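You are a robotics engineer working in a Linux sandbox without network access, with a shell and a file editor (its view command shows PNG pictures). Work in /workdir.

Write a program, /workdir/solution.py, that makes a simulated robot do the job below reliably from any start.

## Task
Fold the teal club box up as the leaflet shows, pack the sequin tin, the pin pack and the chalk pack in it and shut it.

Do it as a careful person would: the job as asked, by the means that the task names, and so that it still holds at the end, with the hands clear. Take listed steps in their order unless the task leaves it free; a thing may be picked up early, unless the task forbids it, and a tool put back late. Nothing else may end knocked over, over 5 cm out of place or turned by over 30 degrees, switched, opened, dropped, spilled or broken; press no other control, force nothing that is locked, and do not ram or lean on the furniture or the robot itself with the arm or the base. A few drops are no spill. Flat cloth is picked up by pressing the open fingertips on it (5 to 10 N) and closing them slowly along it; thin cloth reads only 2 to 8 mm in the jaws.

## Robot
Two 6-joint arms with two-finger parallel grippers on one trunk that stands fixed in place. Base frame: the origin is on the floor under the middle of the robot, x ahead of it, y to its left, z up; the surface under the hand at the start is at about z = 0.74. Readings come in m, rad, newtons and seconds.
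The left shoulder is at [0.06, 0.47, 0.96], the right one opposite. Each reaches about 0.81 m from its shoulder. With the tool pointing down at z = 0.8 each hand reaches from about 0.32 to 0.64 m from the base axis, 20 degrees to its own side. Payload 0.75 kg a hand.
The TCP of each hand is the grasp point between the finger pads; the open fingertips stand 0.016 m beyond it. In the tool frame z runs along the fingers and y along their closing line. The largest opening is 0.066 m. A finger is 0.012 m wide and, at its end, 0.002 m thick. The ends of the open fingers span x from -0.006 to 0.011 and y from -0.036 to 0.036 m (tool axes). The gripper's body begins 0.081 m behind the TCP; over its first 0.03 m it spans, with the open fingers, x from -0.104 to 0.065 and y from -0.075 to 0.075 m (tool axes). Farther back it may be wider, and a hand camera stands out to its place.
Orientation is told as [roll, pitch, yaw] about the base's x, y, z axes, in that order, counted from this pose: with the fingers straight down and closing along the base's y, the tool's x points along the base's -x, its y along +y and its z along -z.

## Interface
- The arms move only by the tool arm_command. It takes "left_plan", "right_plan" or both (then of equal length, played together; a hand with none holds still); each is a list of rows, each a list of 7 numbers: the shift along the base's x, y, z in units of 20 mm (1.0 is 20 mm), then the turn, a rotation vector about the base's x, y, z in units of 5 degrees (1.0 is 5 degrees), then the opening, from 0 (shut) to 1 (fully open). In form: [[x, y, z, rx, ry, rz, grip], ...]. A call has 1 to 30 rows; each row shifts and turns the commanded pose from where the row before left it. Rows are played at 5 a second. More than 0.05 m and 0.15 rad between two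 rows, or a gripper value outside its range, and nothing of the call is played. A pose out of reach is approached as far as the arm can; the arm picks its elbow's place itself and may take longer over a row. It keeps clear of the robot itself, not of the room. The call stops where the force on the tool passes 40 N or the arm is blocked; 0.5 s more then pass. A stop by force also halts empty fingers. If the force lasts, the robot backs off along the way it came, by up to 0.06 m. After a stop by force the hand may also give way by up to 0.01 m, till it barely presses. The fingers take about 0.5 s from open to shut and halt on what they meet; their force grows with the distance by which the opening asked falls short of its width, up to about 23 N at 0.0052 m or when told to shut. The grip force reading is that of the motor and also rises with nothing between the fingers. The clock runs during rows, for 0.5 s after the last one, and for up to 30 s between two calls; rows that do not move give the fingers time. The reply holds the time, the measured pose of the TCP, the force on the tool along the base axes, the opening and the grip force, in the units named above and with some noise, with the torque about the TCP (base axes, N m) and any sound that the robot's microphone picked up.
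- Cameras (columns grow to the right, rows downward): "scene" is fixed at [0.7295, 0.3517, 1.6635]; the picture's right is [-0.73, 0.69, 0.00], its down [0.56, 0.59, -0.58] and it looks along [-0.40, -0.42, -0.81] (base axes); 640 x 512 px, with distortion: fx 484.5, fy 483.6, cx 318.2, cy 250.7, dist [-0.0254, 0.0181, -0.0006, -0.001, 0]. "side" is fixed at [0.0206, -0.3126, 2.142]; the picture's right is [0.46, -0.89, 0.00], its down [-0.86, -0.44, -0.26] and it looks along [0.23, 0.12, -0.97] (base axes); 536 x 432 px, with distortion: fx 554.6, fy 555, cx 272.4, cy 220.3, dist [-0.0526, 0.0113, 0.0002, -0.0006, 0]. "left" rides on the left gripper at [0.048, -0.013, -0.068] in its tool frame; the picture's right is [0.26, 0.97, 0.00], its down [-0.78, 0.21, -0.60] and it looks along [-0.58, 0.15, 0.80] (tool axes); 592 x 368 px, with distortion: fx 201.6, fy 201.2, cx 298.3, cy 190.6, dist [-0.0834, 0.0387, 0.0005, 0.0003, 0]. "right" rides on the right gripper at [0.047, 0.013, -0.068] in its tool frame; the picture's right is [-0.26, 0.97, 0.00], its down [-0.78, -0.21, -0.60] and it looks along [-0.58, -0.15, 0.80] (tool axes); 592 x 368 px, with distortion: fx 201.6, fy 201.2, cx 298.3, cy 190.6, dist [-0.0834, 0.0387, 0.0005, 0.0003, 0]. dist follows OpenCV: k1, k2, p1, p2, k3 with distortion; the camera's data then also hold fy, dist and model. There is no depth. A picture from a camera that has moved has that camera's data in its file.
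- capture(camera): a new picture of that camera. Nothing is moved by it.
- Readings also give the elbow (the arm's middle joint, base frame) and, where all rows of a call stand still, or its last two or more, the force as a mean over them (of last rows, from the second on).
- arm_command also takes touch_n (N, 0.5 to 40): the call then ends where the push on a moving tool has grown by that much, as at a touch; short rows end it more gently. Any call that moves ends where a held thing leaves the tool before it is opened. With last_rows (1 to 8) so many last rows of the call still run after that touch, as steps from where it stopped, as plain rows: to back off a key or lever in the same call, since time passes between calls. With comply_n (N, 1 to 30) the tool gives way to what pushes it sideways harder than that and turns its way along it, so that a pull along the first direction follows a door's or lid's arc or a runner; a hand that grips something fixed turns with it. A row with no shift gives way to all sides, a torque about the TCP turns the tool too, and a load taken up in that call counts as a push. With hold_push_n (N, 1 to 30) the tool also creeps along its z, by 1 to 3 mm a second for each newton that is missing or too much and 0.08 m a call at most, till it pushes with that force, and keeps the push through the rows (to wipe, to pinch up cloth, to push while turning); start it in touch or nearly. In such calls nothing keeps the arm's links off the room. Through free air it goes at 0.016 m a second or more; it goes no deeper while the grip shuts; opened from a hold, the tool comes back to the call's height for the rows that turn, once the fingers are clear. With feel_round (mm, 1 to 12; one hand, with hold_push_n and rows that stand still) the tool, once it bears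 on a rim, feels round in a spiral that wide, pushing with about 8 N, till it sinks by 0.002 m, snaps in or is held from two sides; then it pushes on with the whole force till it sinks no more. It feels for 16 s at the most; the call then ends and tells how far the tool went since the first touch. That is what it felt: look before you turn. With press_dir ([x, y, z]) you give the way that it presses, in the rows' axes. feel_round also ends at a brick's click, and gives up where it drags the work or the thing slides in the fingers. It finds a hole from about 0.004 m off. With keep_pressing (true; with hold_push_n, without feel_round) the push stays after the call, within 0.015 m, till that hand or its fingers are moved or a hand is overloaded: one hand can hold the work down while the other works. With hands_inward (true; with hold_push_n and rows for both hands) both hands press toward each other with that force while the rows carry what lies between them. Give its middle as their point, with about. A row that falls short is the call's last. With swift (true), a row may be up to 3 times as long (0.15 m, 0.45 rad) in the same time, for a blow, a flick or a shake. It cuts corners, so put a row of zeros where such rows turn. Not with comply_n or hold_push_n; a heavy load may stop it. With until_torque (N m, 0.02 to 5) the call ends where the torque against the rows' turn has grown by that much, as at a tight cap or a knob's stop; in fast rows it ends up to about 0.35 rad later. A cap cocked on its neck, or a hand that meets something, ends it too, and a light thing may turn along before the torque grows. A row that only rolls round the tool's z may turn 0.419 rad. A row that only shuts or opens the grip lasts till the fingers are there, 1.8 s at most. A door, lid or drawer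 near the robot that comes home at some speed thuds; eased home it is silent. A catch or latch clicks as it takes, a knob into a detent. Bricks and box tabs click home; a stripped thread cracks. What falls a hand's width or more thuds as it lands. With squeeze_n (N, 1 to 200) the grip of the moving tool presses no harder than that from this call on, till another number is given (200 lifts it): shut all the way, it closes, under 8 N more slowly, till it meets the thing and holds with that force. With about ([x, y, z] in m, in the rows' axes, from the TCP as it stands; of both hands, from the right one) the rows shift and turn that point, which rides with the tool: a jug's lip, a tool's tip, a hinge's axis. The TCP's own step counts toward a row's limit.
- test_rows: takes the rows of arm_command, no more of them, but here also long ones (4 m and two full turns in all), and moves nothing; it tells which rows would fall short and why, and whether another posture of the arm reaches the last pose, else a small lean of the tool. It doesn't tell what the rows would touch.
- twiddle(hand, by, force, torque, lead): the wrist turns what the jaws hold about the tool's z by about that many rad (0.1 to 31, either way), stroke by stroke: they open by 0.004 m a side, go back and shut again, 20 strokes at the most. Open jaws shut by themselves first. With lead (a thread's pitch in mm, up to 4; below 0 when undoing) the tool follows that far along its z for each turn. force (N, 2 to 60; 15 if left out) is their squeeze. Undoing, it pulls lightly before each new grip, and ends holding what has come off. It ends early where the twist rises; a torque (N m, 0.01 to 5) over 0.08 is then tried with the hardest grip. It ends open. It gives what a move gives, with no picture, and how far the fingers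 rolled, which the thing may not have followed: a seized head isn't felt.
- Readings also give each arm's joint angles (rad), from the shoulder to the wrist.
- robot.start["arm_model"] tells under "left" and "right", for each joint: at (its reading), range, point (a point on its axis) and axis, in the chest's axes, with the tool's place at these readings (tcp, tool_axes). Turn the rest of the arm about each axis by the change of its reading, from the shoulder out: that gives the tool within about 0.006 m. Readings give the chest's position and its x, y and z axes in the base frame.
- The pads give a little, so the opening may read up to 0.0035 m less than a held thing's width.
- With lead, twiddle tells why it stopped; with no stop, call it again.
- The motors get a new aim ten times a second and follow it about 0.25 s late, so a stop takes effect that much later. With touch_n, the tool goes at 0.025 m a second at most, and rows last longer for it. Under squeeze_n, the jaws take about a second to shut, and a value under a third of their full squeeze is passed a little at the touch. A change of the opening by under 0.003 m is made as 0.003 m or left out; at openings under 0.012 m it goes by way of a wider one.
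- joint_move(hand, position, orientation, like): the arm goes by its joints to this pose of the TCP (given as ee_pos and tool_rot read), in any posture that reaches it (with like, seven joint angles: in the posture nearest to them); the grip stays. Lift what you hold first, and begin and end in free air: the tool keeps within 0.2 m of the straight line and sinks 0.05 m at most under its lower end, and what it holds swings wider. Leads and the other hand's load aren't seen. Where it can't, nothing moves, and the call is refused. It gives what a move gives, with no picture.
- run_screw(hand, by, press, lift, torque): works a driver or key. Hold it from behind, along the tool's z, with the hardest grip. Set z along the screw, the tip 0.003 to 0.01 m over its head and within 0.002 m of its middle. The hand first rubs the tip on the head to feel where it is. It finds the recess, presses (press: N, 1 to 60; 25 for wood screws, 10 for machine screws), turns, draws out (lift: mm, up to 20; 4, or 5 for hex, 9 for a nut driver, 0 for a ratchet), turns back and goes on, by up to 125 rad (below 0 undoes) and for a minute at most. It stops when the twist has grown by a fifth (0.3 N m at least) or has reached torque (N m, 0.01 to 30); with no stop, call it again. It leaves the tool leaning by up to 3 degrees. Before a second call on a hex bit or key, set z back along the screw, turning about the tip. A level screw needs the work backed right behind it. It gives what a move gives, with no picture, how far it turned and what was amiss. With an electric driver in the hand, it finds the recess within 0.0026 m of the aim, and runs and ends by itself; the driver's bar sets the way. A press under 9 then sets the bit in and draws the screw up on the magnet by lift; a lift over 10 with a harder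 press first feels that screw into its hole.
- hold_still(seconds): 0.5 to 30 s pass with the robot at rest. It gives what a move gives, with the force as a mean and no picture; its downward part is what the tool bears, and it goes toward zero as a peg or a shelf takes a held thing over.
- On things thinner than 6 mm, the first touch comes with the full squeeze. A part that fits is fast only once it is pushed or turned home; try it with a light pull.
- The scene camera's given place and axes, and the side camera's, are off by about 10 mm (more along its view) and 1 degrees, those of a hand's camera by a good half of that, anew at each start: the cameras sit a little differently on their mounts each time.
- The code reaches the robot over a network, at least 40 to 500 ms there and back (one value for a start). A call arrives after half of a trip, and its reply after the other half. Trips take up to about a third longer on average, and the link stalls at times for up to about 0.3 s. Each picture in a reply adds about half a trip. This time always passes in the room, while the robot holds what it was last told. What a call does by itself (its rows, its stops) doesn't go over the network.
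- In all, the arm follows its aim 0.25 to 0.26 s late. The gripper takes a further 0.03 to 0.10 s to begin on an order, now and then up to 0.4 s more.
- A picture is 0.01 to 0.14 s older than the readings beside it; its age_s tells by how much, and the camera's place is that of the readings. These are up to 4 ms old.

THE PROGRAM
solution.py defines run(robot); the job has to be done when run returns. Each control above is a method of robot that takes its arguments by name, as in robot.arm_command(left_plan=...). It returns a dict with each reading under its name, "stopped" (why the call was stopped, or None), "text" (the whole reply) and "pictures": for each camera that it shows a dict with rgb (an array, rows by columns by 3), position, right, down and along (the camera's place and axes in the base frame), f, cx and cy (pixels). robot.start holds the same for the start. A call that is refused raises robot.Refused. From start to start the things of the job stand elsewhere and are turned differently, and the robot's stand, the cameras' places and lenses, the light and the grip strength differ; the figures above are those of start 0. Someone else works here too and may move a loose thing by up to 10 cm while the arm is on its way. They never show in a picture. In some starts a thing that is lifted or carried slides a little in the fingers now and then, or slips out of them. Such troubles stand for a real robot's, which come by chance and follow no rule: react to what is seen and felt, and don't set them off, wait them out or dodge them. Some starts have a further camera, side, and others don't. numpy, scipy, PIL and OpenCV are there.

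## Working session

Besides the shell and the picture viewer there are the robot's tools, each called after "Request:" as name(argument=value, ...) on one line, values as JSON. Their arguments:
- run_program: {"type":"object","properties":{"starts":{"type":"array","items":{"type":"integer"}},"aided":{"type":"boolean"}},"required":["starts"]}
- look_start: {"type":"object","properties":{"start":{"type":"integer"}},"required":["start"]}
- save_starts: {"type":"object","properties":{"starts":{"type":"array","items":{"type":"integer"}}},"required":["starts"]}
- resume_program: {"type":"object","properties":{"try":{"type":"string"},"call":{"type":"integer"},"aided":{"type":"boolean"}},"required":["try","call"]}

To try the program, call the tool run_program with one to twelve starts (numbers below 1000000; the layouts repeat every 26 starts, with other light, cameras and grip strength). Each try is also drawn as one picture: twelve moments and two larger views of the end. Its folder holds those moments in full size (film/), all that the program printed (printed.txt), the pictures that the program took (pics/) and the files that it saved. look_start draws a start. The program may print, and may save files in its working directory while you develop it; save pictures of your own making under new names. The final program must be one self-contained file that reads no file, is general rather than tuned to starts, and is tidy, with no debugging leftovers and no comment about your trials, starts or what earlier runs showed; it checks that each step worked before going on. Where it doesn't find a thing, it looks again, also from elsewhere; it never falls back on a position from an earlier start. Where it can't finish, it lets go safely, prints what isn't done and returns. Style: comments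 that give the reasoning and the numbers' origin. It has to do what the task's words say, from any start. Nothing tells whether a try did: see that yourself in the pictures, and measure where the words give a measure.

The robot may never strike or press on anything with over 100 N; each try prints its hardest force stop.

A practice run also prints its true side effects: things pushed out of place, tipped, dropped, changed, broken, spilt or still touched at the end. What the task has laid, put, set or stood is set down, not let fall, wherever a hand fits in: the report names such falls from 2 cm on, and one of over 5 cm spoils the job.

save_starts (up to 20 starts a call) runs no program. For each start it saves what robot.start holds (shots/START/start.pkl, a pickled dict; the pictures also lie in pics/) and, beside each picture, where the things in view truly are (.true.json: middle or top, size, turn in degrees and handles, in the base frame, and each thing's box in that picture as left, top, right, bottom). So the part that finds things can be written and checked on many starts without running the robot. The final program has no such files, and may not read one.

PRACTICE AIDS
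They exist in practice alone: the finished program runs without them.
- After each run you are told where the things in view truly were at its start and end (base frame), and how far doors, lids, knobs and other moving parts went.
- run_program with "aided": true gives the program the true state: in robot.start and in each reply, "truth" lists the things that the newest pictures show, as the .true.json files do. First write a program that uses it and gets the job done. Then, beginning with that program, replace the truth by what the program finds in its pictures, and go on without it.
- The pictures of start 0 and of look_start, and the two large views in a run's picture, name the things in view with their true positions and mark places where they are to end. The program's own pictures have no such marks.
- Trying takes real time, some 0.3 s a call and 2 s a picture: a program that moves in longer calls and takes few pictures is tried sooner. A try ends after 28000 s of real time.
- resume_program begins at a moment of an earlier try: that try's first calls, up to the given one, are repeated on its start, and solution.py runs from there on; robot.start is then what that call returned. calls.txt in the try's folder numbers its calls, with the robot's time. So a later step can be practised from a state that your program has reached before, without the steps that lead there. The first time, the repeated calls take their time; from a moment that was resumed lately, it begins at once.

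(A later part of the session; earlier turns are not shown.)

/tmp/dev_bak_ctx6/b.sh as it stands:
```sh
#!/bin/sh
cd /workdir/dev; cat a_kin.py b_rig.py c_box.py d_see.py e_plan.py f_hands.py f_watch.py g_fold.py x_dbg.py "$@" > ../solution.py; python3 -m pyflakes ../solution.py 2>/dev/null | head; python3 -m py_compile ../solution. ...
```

View /tmp/m.jpg

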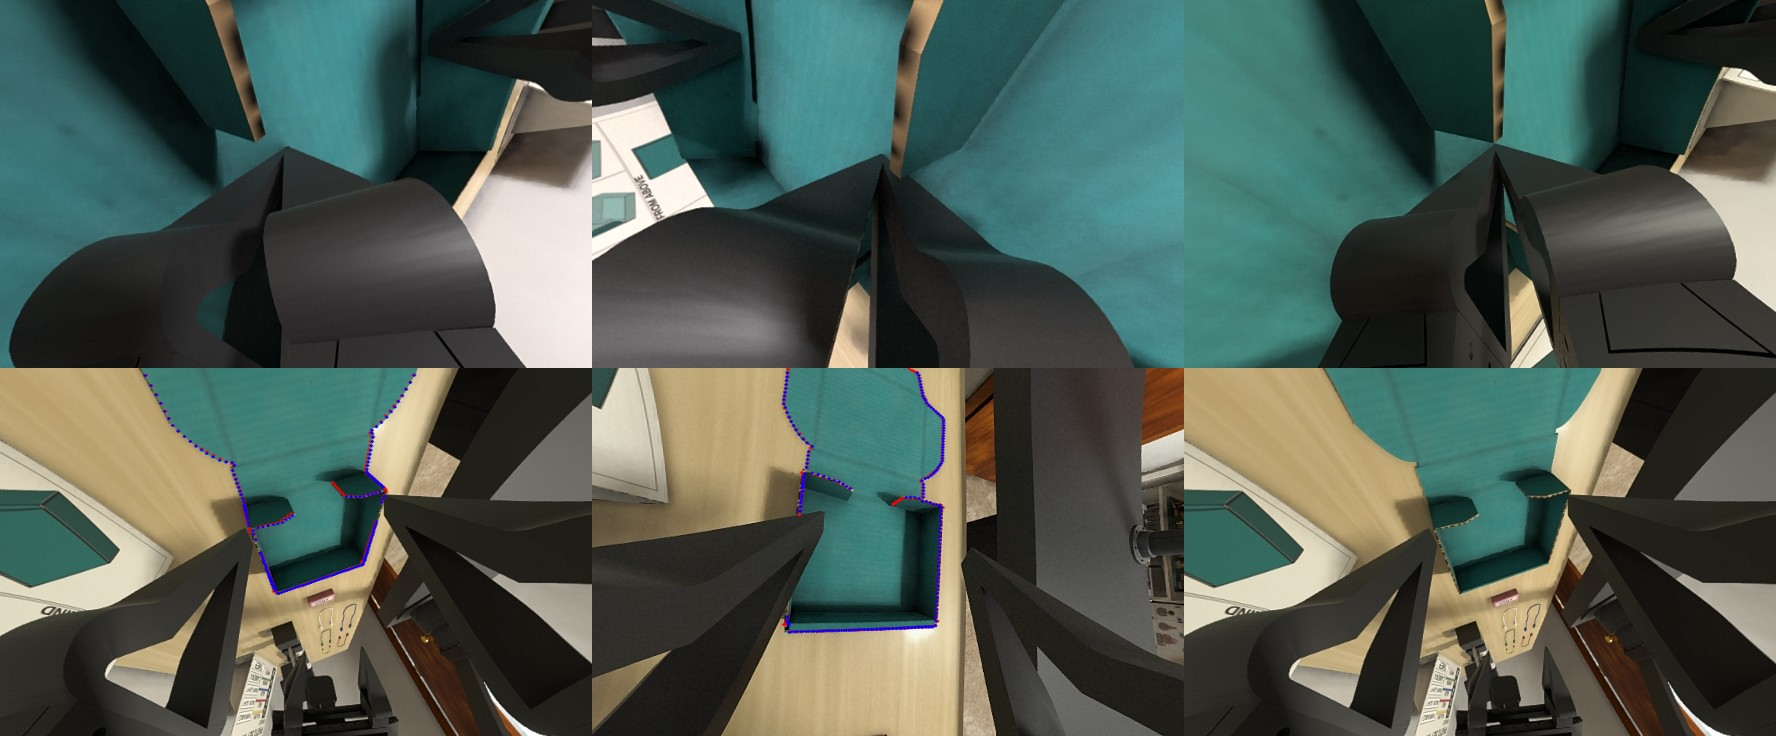

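```bash
cd /workdir/dev; ls -la; cat b.sh; wc -l *.py | tail -40
```

```text
total 348
drwxr-xr-x 3 agent agent  4096 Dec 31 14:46 .
drwxr-xr-x 8 agent agent  4096 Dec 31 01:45 ..
-rw-r--r-- 1 agent agent  7687 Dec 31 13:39 a_kin.py
-rw-r--r-- 1 agent agent  1893 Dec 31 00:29 arms0.py
-rwxr-xr-x 1 agent agent   272 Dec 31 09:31 b.sh
-rw-r--r-- 1 agent agent  8531 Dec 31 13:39 b_rig.py
-rw-r--r-- 1 agent agent  1541 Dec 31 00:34 box0.py
-rw-r--r-- 1 agent agent  7165 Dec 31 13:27 c_box.py
-rw-r--r-- 1 agent agent  1117 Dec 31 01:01 cal1.py
-rw-r--r-- 1 agent agent  2010 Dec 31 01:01 cal2.py
-rw-r--r-- 1 agent agent   969 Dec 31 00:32 cam.py
-rw-r--r-- 1 agent agent 20251 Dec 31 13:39 d_see.py
-rw-r--r-- 1 agent agent  1383 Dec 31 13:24 data.py
-rwxr-xr-x 1 agent agent   398 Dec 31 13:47 dg.sh
-rw-r--r-- 1 agent agent  2561 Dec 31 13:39 dry.py
-rw-r--r-- 1 agent agent  9100 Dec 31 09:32 e_plan.py
-rw-r--r-- 1 agent agent  1443 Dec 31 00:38 exp0.py
-rw-r--r-- 1 agent agent  6290 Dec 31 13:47 f_hands.py
-rw-r--r-- 1 agent agent  8464 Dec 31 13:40 f_watch.py
-rw-r--r-- 1 agent agent 17205 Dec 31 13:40 g_fold.py
-rw-r--r-- 1 agent agent  6654 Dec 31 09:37 g_move.py
-rw-r--r-- 1 agent agent  1545 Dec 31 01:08 grip1.py
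-rw-r--r-- 1 agent agent  7178 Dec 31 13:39 h_pack.py
-rw-r--r-- 1 agent agent  7343 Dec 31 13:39 i_shut.py
-rw-r--r-- 1 agent agent  1986 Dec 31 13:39 j_job.py
-rw-r--r-- 1 agent agent   663 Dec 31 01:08 k1.py
-rw-r--r-- 1 agent agent  1941 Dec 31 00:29 kin.py
-rw-r--r-- 1 agent agent   432 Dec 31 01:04 lag1.py
-rw-r--r-- 1 agent agent  1010 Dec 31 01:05 lag2.py
-rw-r--r-- 1 agent agent   538 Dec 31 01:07 lag3.py
-rw-r--r-- 1 agent agent   719 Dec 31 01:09 lay.py
-rw-r--r-- 1 agent agent   751 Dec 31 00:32 mont.py
-rw-r--r-- 1 agent agent   387 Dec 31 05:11 o1.py
-rw-r--r-- 1 agent agent  1168 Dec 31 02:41 o_ear.py
-rw-r--r-- 1 agent agent  1027 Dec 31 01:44 o_map.py
-rw-r--r-- 1 agent agent  1256 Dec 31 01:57 o_map2.py
-rw-r--r-- 1 agent agent   640 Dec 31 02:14 o_map3.py
-rw-r--r-- 1 agent agent   493 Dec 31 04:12 o_rec.py
-rw-r--r-- 1 agent agent   926 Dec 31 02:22 o_stiff.py
-rw-r--r-- 1 agent agent  1383 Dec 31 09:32 off.py
drwxr-xr-x 2 agent agent  4096 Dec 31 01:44 old
-rw-r--r-- 1 agent agent     0 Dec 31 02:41 out.txt
-rw-r--r-- 1 agent agent  3171 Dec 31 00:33 outl.py
-rw-r--r-- 1 agent agent  2437 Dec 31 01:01 outl_lib.py
-rw-r--r-- 1 agent agent   108 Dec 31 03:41 t5.py
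-rw-r--r-- 1 agent agent  3608 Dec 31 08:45 t6.py
-rw-r--r-- 1 agent agent  4776 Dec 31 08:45 t6_shut.py
-rw-r--r-- 1 agent agent  3608 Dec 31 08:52 t6_tuck.py
-rw-r--r-- 1 agent agent  1587 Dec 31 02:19 t7.py
-rw-r--r-- 1 agent agent    64 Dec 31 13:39 t_all.py
-rw-r--r-- 1 agent agent   584 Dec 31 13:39 t_job.py
-rw-r--r-- 1 agent agent   961 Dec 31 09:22 t_survey.py
-rw-r--r-- 1 agent agent   532 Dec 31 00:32 util.py
-rw-r--r-- 1 agent agent   446 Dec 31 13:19 v1.py
-rw-r--r-- 1 agent agent   887 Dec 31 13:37 v10.py
-rw-r--r-- 1 agent agent   508 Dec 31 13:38 v11.py
-rw-r--r-- 1 agent agent   522 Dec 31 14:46 v12.py
-rw-r--r-- 1 agent agent   449 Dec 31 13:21 v2.py
-rw-r--r-- 1 agent agent   992 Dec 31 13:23 v3.py
-rw-r--r-- 1 agent agent   780 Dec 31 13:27 v4.py
-rw-r--r-- 1 agent agent   912 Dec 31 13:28 v5.py
-rw-r--r-- 1 agent agent   717 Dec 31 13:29 v6.py
-rw-r--r-- 1 agent agent  1099 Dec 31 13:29 v7.py
-rw-r--r-- 1 agent agent  1637 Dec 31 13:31 v8.py
-rw-r--r-- 1 agent agent  1266 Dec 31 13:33 v9.py
-rw-r--r-- 1 agent agent  5477 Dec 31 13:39 x_dbg.py
#!/bin/sh
cd /workdir/dev; cat a_kin.py b_rig.py c_box.py d_see.py e_plan.py f_hands.py f_watch.py g_move.py g_fold.py h_pack.py i_shut.py j_job.py x_dbg.py "$@" > ../solution.py; python3 -m pyflakes ../solution.py 2>/dev/null | head; python3 -m py_compile ../solution.py
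    15 k1.py
    36 kin.py
    10 lag1.py
    19 lag2.py
    13 lag3.py
    11 lay.py
    15 mont.py
     5 o1.py
    18 o_ear.py
    15 o_map.py
    20 o_map2.py
    11 o_map3.py
    11 o_rec.py
    16 o_stiff.py
    18 off.py
    55 outl.py
    40 outl_lib.py
     4 t5.py
    47 t6.py
    66 t6_shut.py
    47 t6_tuck.py
    20 t7.py
     1 t_all.py
    11 t_job.py
    12 t_survey.py
    11 util.py
    11 v1.py
    15 v10.py
     9 v11.py
     9 v12.py
    10 v2.py
    18 v3.py
    11 v4.py
    14 v5.py
    15 v6.py
    17 v7.py
    21 v8.py
    16 v9.py
    64 x_dbg.py
  3070 total
```

```bash
cd /workdir/dev; cat g_move.py g_fold.py
```

```text
# ---------------------------------------------------------------- moving the box

# Both hands reach well only into a small patch between them, so the box is moved for each stage of the work. These are
# its poses (x, y, yaw) with the lid to the robot's left; with the lid to its right they are mirrored.
STAGES = {'sides': (.408, -.06, -12), 'front': (.40, -.065, 1), 'lid': (.418, -.135, 6), 'shut': (.40, -.005, 3)}


class Mover(Watcher):
    stage, setbacks = None, 0

    @property
    def lid_left(self):
        return self.box.axes[1, 1] > 0

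    @property
    def lid_hand(self):
        return self.arms['left' if self.lid_left else 'right']

    @property
    def front_hand(self):
        return self.other(self.lid_hand)

    def stage_pose(self, stage):
        x, y, yaw = STAGES[stage]
        return vec(x, y, yaw) if self.lid_left else vec(x, -y, 180 - yaw)

    def until(self, done, step, expected, failure, tries=4):
        """Does a step and looks, again if need be, till it is done. The step should leave the expected crease angles."""
        self.setbacks = 0
        for _ in range(tries):
            if done():
                return
            try:
                step()
            except Trouble as trouble:
                log('SETBACK', trouble)
                self.setbacks += 1
                self.withdraw()
            self.look(expected)
        if not done():
            raise Trouble(failure)

    def bring(self, pose, slack=1):
        """Moves the box to within 10 mm and 3.5 degrees of a pose, or so many times that."""
        for _ in range(7):
            change = self.box.change_to(pose)
            if norm(change[:2]) < .01 * slack and abs(change[2]) < 3.5 * slack:
                return
            walls = [wall for wall in ('right side', 'left side') if self.box.state[wall] > 60]
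            for share in 1, .5, .25:
                boxes = self.underway(self.box.pose + change * share)
                grips = self.wall_pinch(boxes, walls) if walls else self.pressing_pair(boxes)
                if grips:
                    break
            else:
                raise Trouble('the hands cannot reach the box to move it')
            self.move_box(grips)
            self.box, slack = boxes[-1], slack * 1.15
            self.look()

    def underway(self, pose):
        """The box at every 8 mm or 2.5 degrees of its way to a pose."""
        change = self.box.change_to(pose)
        return [self.box.changed(dict(zip(POSE, self.box.pose + change * share)))
                for share in steps(0, 1, 1 / max(norm(change[:2]) / .008, abs(change[2]) / 2.5, 4))]

    def wall_pinch(self, boxes, walls):
        """The best grip with which one hand takes a side wall between its jaws and moves the box by it."""
        grips = []
        for wall, y in product(walls, (-35, 0, 35)):
            points = [box.at(wall, PANELS[wall][2][0] * 110, y) for box in boxes]
            down = Way(self.box, points[0] + UP * .07, .03).to(points[0])
            along = down.onward().to(opening=0., rows=4)
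            for box, point in zip(boxes[1:], points[1:]):
                along.to(point, box=box, turn=turn_between(self.box.axes, box.axes))
            up = along.onward().to(rows=2).to(opening=.03, rows=3).by(UP * .07, step=.02)
            for arm in self.arms.values():
                grips += rated(wall_grips(arm, self.box.axes[:, 0], range(-40, 41, 10)), [down, along, up], self.obstacles())
        return sorted(grips, key=lambda grip: grip.merit)[-1:]

    def pressing_pair(self, boxes):
        """The best grips with which both hands press on the flat blank and slide it: a fingertip grips the card better
        than the table does. Spots nearer than 0.34 m are shunned, where the blank may stick out over the table's edge."""
        choices = []
        for arm, rows in (self.front_hand, (-110, -50, 10)), (self.lid_hand, (160, 210, 260)):
            choices.append([])
            for x, y in product((-55, 0, 55), rows):
                points = [box.at('base', x, y, 1.5) for box in boxes]
                down = Way(self.box, points[0] + UP * .07).to(points[0] + UP * .004, step=.015)
                along = down.onward().by(-UP * .004).to(force=-UP * SLIDE, rows=3)
                for box, point, last in zip(boxes[1:], points[1:], points):
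                    along.to(point, (unit(point - last) * TABLE_FRICTION - UP) * SLIDE, box=box)
                up = along.to(rows=2).onward().by(UP * .002, force=ZERO).by(UP * .06, step=.02)
                grips = tip_grips(arm, points[len(points) // 2], TILTS)
                grips = rated(grips, [down, along, up], self.obstacles(), TIPS)
                for grip in sorted(grips, key=lambda grip: grip.merit)[-3:]:
                    grip.merit -= 20 * max(.34 - np.min(points, 0)[0], 0) + abs(x) * .002
                    choices[-1].append(grip)
        most, found = -np.inf, None
        for pair in sorted(product(*choices), key=lambda pair: -pair[0].merit - pair[1].merit):
            merit = pair[0].merit + pair[1].merit
            if merit > most and (merit := merit + crowding(arm_gap(pair[0].swept, pair[1].swept).min())) > most:
                most, found = merit, pair
        log('slide', *map(len, choices), most)
        return found

    def move_box(self, grips):
        self.let_go()
        if len(grips) == 1:
            self.park(self.other(grips[0].arm))
        for grip in grips:
            self.approach(grip)
        self.confirm(grips[-1].arm)
        for part in range(3):
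            if not self.play({grip.arm: grip.path(grip.ways[part])[1:] for grip in grips}):
                raise Trouble('a hand was stopped while it moved the box')
            [say(self, 'move', grip) for grip in grips if part == 1]

    def hold(self, grip):
        if self.holds.get(grip.arm) is not grip:
            self.let_go(grip.arm)
            self.approach(grip)
            self.confirm(grip.arm)
            self.follow(grip, grip.ways[0])
            self.holds[grip.arm] = grip
            say(self, 'hold', grip.arm)

    def pair_up(self, workers, spots, fit=lambda worker, holder: 0):
        """Picks one of the working grips, sets the other hand on one of the spots to hold the box, brings the working
        hand to its start, and returns the two grips."""
        meanwhile = workers and [box for way in workers[0].ways for box, *_ in way.samples()]
        worker, holder = best_pair(workers, self.holding_grips(spots, {self.other(grip.arm) for grip in workers}, meanwhile[::2]), fit)
        self.let_go(worker.arm)
        self.hold(holder)
        return worker, holder


# ---------------------------------------------------------------- folding

CREASE_TORQUE = 1.3     # N m that it takes to turn a crease, for each metre of its length
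LOCKED = {'front': 90, 'top': 82, 'inner': 98, 'right side': 89, 'left side': 89, 'right front ear': 90, 'left front ear': 90}


def crease_force(box, crease, point):
    """The push square to the card with which a fingertip at that point keeps a crease turning."""
    parent, spot, away, _ = PANELS[crease]
    length = np.ptp(OUTLINES[crease] @ away[::-1])
    lever = np.cross(np.cross(box.away(crease), box.inward(crease)), point - box.at(parent, *spot))
    return lever * CREASE_TORQUE * length / (lever @ lever)


def prying_ways(box, crease, edge, top, push, held=None):
    """A flat panel leaves no gap for a finger. So the fingertip pushes against its cut edge and lifts it by friction.
    The push goes toward the place where the blank is held, or the blank would turn about that."""
    foot, out = box.at(*edge, -1.5), box.away(crease)
    aside = ZERO if held is None else ((held - foot) / ((foot - held) @ out) + out) * vec(1, 1, 0)
    down = Way(box, foot + out * .008 + UP * .06, FULL_OPENING).by(-UP * .055)
    touch = down.onward().by(-UP * .005, force=-UP * 4, rows=2).to(foot, -out * 4 - UP * 4, step=.003)
    for forward, downward, rows in (7, 4, 2), (7, 11, 3), (push, 11, 2), (push, 4, 3):
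        touch.to(force=(aside - out) * forward - UP * downward, rows=rows)
    lift = touch.onward()
    for angle in steps(0, top, top / 14):
        bent = box.changed({crease: angle})
        point = bent.at(*edge, -1.5)
        lift.to(point, crease_force(bent, crease, point) * min(1, .6 + angle / 10) + (aside - bent.away(crease)) * push, box=bent)
    lift.to(rows=3)
    off = lift.onward().by(bent.away(crease) * .008, force=ZERO, rows=3)
    return [down, touch, lift, off.to(foot + out * .008 + UP * (point - foot)[2])]


def sweeping_way(box, crease, edge, top, tilt):
    """The pad goes under a raised edge and carries it round; past upright the fingertip presses on the card's face."""
    rest, out = box.state[crease], box.changed({crease: 0}).away(crease)
    rim, down = box.at(*edge, -1.5), leaning(-out, tilt)
    under = min(rim[2] - TABLE - MM, .014)
    way = Way(box, rim + out * .01 + UP * .015, FULL_OPENING).to(rim + out * .008 + down * under, step=.008)
    way.to(rim + down * under, step=.003)
    for angle in steps(rest, top, 4.5):
        bent = box.changed({crease: angle})
        rim = bent.at(*edge, -1.5)
        point = rim + (down if angle < 90 - tilt else -bent.away(crease)) * np.interp(angle, [50, 80], [under, .014])
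        turning = crease_force(bent, crease, rim if angle < 90 - tilt else point)
        way.to(point, turning - bent.away(crease) * norm(turning) * np.interp(angle, [20, 60], [1.5, 0]), box=bent)
    return way


def easing_way(way, rest, crease, away=UP * .04):
    """Back along a sweep till the crease is at rest, so that the panel doesn't snap back, and then up."""
    back = way.onward()
    for box, point in list(zip(way.boxes, way.points))[::-3]:
        if box.state[crease] > rest - 25:
            back.to(point, ZERO, box=box, step=.02)
    return back.by(away, step=.02)


def ear_ways(box, ear, top, grip=None):
    """A fingertip goes round an ear's upright crease and back. It pushes low down and far out, and sinks all the while:
    higher up, or rising, it would turn the side wall instead. The way stands back by as much as the grip's finger
    sticks out toward the ear."""
    _, (x, y), _, _ = PANELS[ear]
    rest = box.state[ear]

    def tip(angle, height):
        bent = box.changed({ear: angle})
        point = bent.at(ear, np.sign(x) * 95, y + np.sign(y) * np.interp(angle, [30, 90], [42, 37]), -1.5)
        if grip:
            point = point - bent.inward(ear) * (FINGER_CORNERS * vec(1, grip.finger, 1) @ grip.axes.T @ bent.inward(ear)).max()
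        return vec(*point[:2], TABLE + height)

    way = Way(box, tip(rest - 30, .09), .04).by(-UP * .04, step=.015).to(tip(rest - 15, .016))
    for angle in steps(rest - 8, top, 8):
        point, bent = tip(angle, np.interp(angle, [70, top], [.016, .012])), box.changed({ear: angle})
        way.to(point, crease_force(bent, ear, point) * (angle > rest), box=box.changed({ear: max(angle, rest)}))
    back = way.onward()
    for angle in steps(top, 50, 20)[1:]:
        back.to(tip(angle, np.interp(angle, [80, top], [.007, .012])), ZERO, box=box.changed({ear: max(angle, 80)}), step=.02)
    return [way, back.by(UP * .08, step=.02)]


def rolled(box, angle):
    """The box with its front wall upright and the inner wall turned over it by that angle, on its two creases."""
    top = min(angle * .6, 90)
    return box.changed({'front': 89, 'top': top, 'inner': angle - top})


def rolling_way(box, x):
    """The leading fingertip turns the inner wall over and down while the other one comes down outside the front wall.
    The jaws then close on the two."""
    def tip(bent):
        return bent.at('inner', x, -165, -1.5)

    forward, rest = -box.changed({'front': 0}).away('front'), box.state['top'] + box.state['inner']
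    way = Way(box, tip(box) - forward * .035 + UP * .05, .05).by(-UP * .05)
    for angle in steps(box.state['front'] - 8, 88, 5):
        bent = box.changed({'front': angle})
        way.to(tip(bent), crease_force(bent, 'front', tip(bent)) * (angle > box.state['front']), box=bent)
    outside = rolled(box, 0).at('front', x, -110, -1.5)
    for angle in steps(rest, 148, 7):
        bent = rolled(box, angle)
        gap = (tip(bent) - outside) @ forward
        way.to(tip(bent), crease_force(bent, 'inner', tip(bent)) * (UP if angle > 90 else .85) - bent.away('inner') * np.interp(angle, [30, 60, 100], [0, 2.5, 0]),
               np.interp(angle, [100, 135], [.05, gap + .008]), bent)
    return way.to(vec(*way.points[-1][:2], TABLE + .009), ZERO, step=.004)


def raising_way(box, x):
    """The pad wedges under the lid's far end, where the flap leans out, and carries it up; the hand tilts over with it.
    The two creases share the turn, but the back wall's has the longer lever and takes most of it."""
    out, way = box.axes[:, 1], None
    for angle in steps(box.state['back'], 92, 3):
        bent = box.changed({'back': angle, 'lid': max(box.state['lid'], min(angle * .6, 8 + angle * .1))})
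        tilt, rim = np.interp(angle, [10, 80], [35, 50]), bent.at('lid', x, 284, -1.5)
        steep = angle + bent.state['lid'] > 90 - tilt
        point = rim + (-bent.away('lid') if steep else leaning(-out, tilt)) * np.clip((rim[2] - TABLE - .01) * .6, 0, .026)
        force = crease_force(bent, 'back', point if steep else rim) - bent.away('lid') * np.interp(angle, [8, 24], [6, 0])
        if not way:
            way = Way(box, point + out * .05 + UP * .05, FULL_OPENING).to(point + out * (.012 + .5 * (rim - point)[2]) + UP * .003)
            way.to(point, -out * 6 * (angle < 8), step=.004).to(rows=3)
        way.to(point, force, box=bent, turn=-box.axes[:, 0] * rad(tilt - 35))
    return way


class Folder(Mover):

    def fold(self, stage, least, step, expected, failure):
        """Repeats a step, with the box at that stage's pose, till the creases stay at their least angles."""
        def brought_step():
            self.bring(self.stage_pose(stage) + self.nudge, 1 if self.setbacks or stage != self.stage else 2.5)
            self.stage = stage
            step()
        self.nudge = vec(0, 0, 0)
        self.until(lambda: all(self.box.state[crease] >= angle for crease, angle in least.items()), brought_step, expected, failure, 5)

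    def stroke(self, crease, edges, spots, top, pried=None, press=0):
        """Strokes a panel up to the top angle by one of the edges, with the other hand on one of the spots."""
        box, tilt, pried = self.box, 8, pried or crease
        out, workers, edge_of = box.changed({crease: 0}).away(crease), [], {}
        flat = box.at(*edges[0], -1.5)[2] < box.changed({pried: 0, crease: 0}).at(*edges[0], -1.5)[2] + .005
        for edge in edges:
            sweep = sweeping_way(box.changed({pried: 14}) if flat else box, crease, edge, top, tilt)
            ways = prying_ways(box, pried, edge, 40, 12) * int(flat) + [sweep, easing_way(sweep, top * .6, crease)]
            for arm in self.arms.values():
                workers += rated(pad_grips(arm, out, tilt), ways, self.obstacles())
            edge_of |= {grip: edge for grip in workers if grip.ways is ways}

        def fit(worker, holder):
            # A push that is out of line with the hold needs friction that is then missing for the lift.
            line = worker.ways[0].points[0] - holder.ways[0].points[-1]
            return -(np.cross(line, out)[2] / (line @ out) / .3) ** 2
        worker, holder = self.pair_up(workers, spots, fit)
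        sweep, ease = worker.ways[-2:]
        self.approach(worker)
        shift = self.pry(worker, prying_ways(box, pried, edge_of[worker], 40, 12, holder.ways[0].points[-1]), out) if flat else ZERO
        self.follow(worker, sweep.to(force=sweep.forces[-1] + unit(sweep.forces[-1]) * press, rows=3), shift)
        # A crease sets better for being held.
        self.take(self.robot.hold_still(seconds=4))
        say(self, 'dwell', worker, [crease])
        self.follow(worker, ease, shift)
        self.box = box.changed({crease: .62 * (top - 10)})

    def pry(self, grip, ways, out):
        """Pries an edge up and returns how far from its expected place the fingertip found it."""
        down, touch, lift, off = ways
        self.follow(grip, down)
        miss = self.follow(grip, touch)
        say(self, 'touch', grip)
        if miss[2] < -.003:
            # No table here, so its edge may be what the fingertip met. For another try the card shall stick out over it.
            miss[2], self.nudge, self.stage = 0, self.nudge * .5 - vec(.016, 0, 0), None
        shift = out * (miss @ out) + UP * miss[2]
        if norm(shift) > .015 or self.follow(grip, lift, shift) @ out < -.012:
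            raise Trouble('the fingertip slipped over the edge')
        say(self, 'lift', grip)
        self.follow(grip, off, shift)
        return shift

    def fold_side(self, side):
        wall, sign = side + ' side', 1 if side == 'right' else -1
        edges = [(wall, 134.5 * sign, y) for y in (-55, -28, 0, 28, 55)]
        spots = [('base', x * sign, y) for x in (-45, -10) for y in (-50, -25, 0, 25, 50)]
        self.fold('sides', {wall: 81}, lambda: self.stroke(wall, edges, spots, 154, press=8),
                  {wall: 86, side + ' front ear': -15, side + ' back ear': -15}, f'the {wall} does not stay up')

    def square_side(self, side):
        """Pushes a side wall in till its ears stop it. Friction in the crease leaves it wherever other work has pushed
        it out to, up to some 15 degrees."""
        wall, sign, workers = side + ' side', 1 if side == 'right' else -1, []
        out = self.box.axes[:, 0] * sign
        for y in (-45, 0, 45):
            first, last = (self.box.changed({wall: angle}).at(wall, sign * 124, y, -1.5) for angle in (self.box.state[wall] - 15, 93))
            push = Way(self.box, first + UP * .05, .03).by(-UP * .05).to(last, -out * 4, step=.004).to(rows=2)
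            back = push.onward().to(first, ZERO, step=.004).by(UP * .05, step=.02)
            for arm in self.arms.values():
                workers += rated(pad_grips(arm, out, 8, range(-40, 41, 10)), [push, back], self.obstacles())
        worker, _ = self.pair_up(workers, [('base', x, y) for x in (-35, 0, 35) for y in (-30, 10, 50)])
        self.approach(worker)
        for way in worker.ways:
            self.follow(worker, way)
            say(self, 'square', worker, [wall])

    def push_ear(self, ear, top):
        box, workers = self.box, []
        ways = ear_ways(box, ear, top)
        across, along = (unit(box.changed({ear: angle}).inward(ear) * vec(1, 1, 0)) for angle in (0, 90))
        for arm in self.arms.values():
            grips = [Grip(arm, tool_axes(leaning(across, 13) + along * np.tan(rad(lean)), -(across + along * .4) * finger),
                          finger, -abs(lean - 32) * .012) for lean in (0, 10, 20, 32, 40, 46) for finger in (1, -1)]
            workers += rated(grips, ways, self.obstacles())
        spots = [('base', x, y) for x in (-35, 0, 35) for y in (-45, 0, 45)] + [('back', 0, 105), ('front', 0, -105)]
        worker, _ = self.pair_up(workers, spots, lambda _, grip: -(norm(grip.ways[0].points[-1] - ways[0].points[-1]) / .25) ** 2)
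        worker.ways = ear_ways(box, ear, top, worker)
        self.approach(worker)
        self.follow(worker, worker.ways[0])
        self.take(self.robot.hold_still(seconds=2))
        say(self, 'ear', worker, [ear, PANELS[ear][0]])
        self.follow(worker, worker.ways[1])
        self.box = box.changed({ear: .62 * (top - 10)})

    def fold_ear(self, ear):
        """A back ear that sprang outward would push the back wall open. A front ear is better left a little outward: the
        front wall will carry it in, and the inner wall has to come down inside it."""
        top, rest, least = (160, 93, 86) if 'back' in ear else (144, 80, 68)
        self.fold('front', {ear: least}, lambda: self.push_ear(ear, top), {ear: rest, PANELS[ear][0]: 75}, f'the {ear} does not stay in')

    def roll_over(self):
        """Turns the inner wall down over the front ears, pinches the double wall and pushes it down, and presses on its
        top till the tabs click into their slots."""
        box, way = self.box, rolling_way(self.box, 0)
        workers = rated(pad_grips(self.front_hand, box.axes[:, 1], 0), [way], self.obstacles())
        worker, _ = self.pair_up(workers, [('base', x, y) for x in (-25, 0, 25) for y in (30, 55)])
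        self.approach(worker)
        self.follow(worker, way)
        self.jaws(worker.arm, 0)
        self.jaws(worker.arm, 0)
        self.view(self.other(worker.arm).name)  # DEBUG
        say(self, 'pinched %.1f' % (worker.arm.opening * 1e3), worker, ['front', 'top', 'inner'])
        self.follow(worker, Way(box, worker.tip()).to(force=-UP * 25, rows=5).to(rows=5).to(force=ZERO, rows=2))
        self.jaws(worker.arm, .024)
        presser, strip = Grip(worker.arm, worker.axes), box.at('base', 0, -77.5, 51)
        press = Way(box, presser.tip(), .024).by(UP * .05, step=.02).to(strip + UP * .006, opening=0., rows=2).to(strip, rows=2)
        self.follow(presser, press.to(force=-UP * 18, rows=5).to(rows=2).by(UP * .002, force=ZERO, rows=2).by(UP * .04))
        say(self, 'pressed', worker, ['front', 'top', 'inner'])
        self.box = rolled(box, 180)

    def fold_front(self):
        def lock():
            # With the sides leaning out, the ears slip inside the inner wall and jam it.
            low = [side for side in ('right', 'left') if self.box.state[side + ' side'] < 87]
            for side in low:
                self.square_side(side)
            if low:
                self.look({side + ' side': 87 for side in low})
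            self.roll_over()
        spots = [('base', x, y) for x in (-25, 0, 25) for y in (30, 55)]
        self.fold('front', {'front': 30}, lambda: self.stroke('front', [('inner', 0, -182.5)], spots, 100, 'top'),
                  {'front': 51, 'top': 9, 'inner': 0}, 'the front wall does not stay up')
        self.fold('front', {'front': 82, 'top': 60, 'inner': 70}, lock, LOCKED,
                  'the front wall is not locked')

    def fold_wing(self, side):
        wing, sign = side + ' wing', 1 if side == 'right' else -1
        edges = [(wing, 121 * sign, y) for y in (190, 210, 230, 250)]
        spots = [('lid', x * sign, y) for x in (-45, -10, 15) for y in (165, 190, 215, 240)]
        self.fold('lid', {wing: 80}, lambda: self.stroke(wing, edges, spots, 146), {wing: 87}, f'the {wing} does not stay up')

    def fold_flap(self):
        """The lid has no catch. The flap is creased only so far that it will press on the front wall from inside and
        hold the lid shut by friction."""
        edges = [('flap', x, 322) for x in (-40, -20, 0, 20, 40)]
        spots = [('lid', x, y) for x in (-60, -40, -20, 0, 20, 40, 60) for y in (165, 185)]
        self.fold('lid', {'flap': 48}, lambda: self.stroke('flap', edges, spots, 112), {'flap': 64}, 'the flap does not stay up')

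    def lift_lid(self):
        out, workers = self.box.axes[:, 1], []
        for x in (-12, 0, 12):
            sweep = raising_way(self.box, x)
            workers += rated(pad_grips(self.lid_hand, out, 35), [sweep, easing_way(sweep, 50, 'back', out * .06)], self.obstacles())
        worker, _ = self.pair_up(workers, [('base', x, y) for x in (-45, -25, 0, 25, 45) for y in (-40, -20, 0)])
        sweep, ease = worker.ways
        self.approach(worker)
        self.follow(worker, sweep)
        self.take(self.robot.hold_still(seconds=4))
        say(self, 'back', worker, ['back', 'lid'])
        self.follow(worker, ease)
        self.box = self.box.changed({'back': 34, 'lid': 5, 'flap': 56})

    def fold_back(self):
        self.fold('lid', {'back': 24}, self.lift_lid, {'back': 34, 'lid': 5, 'flap': 56}, 'the back wall does not stay up')
```

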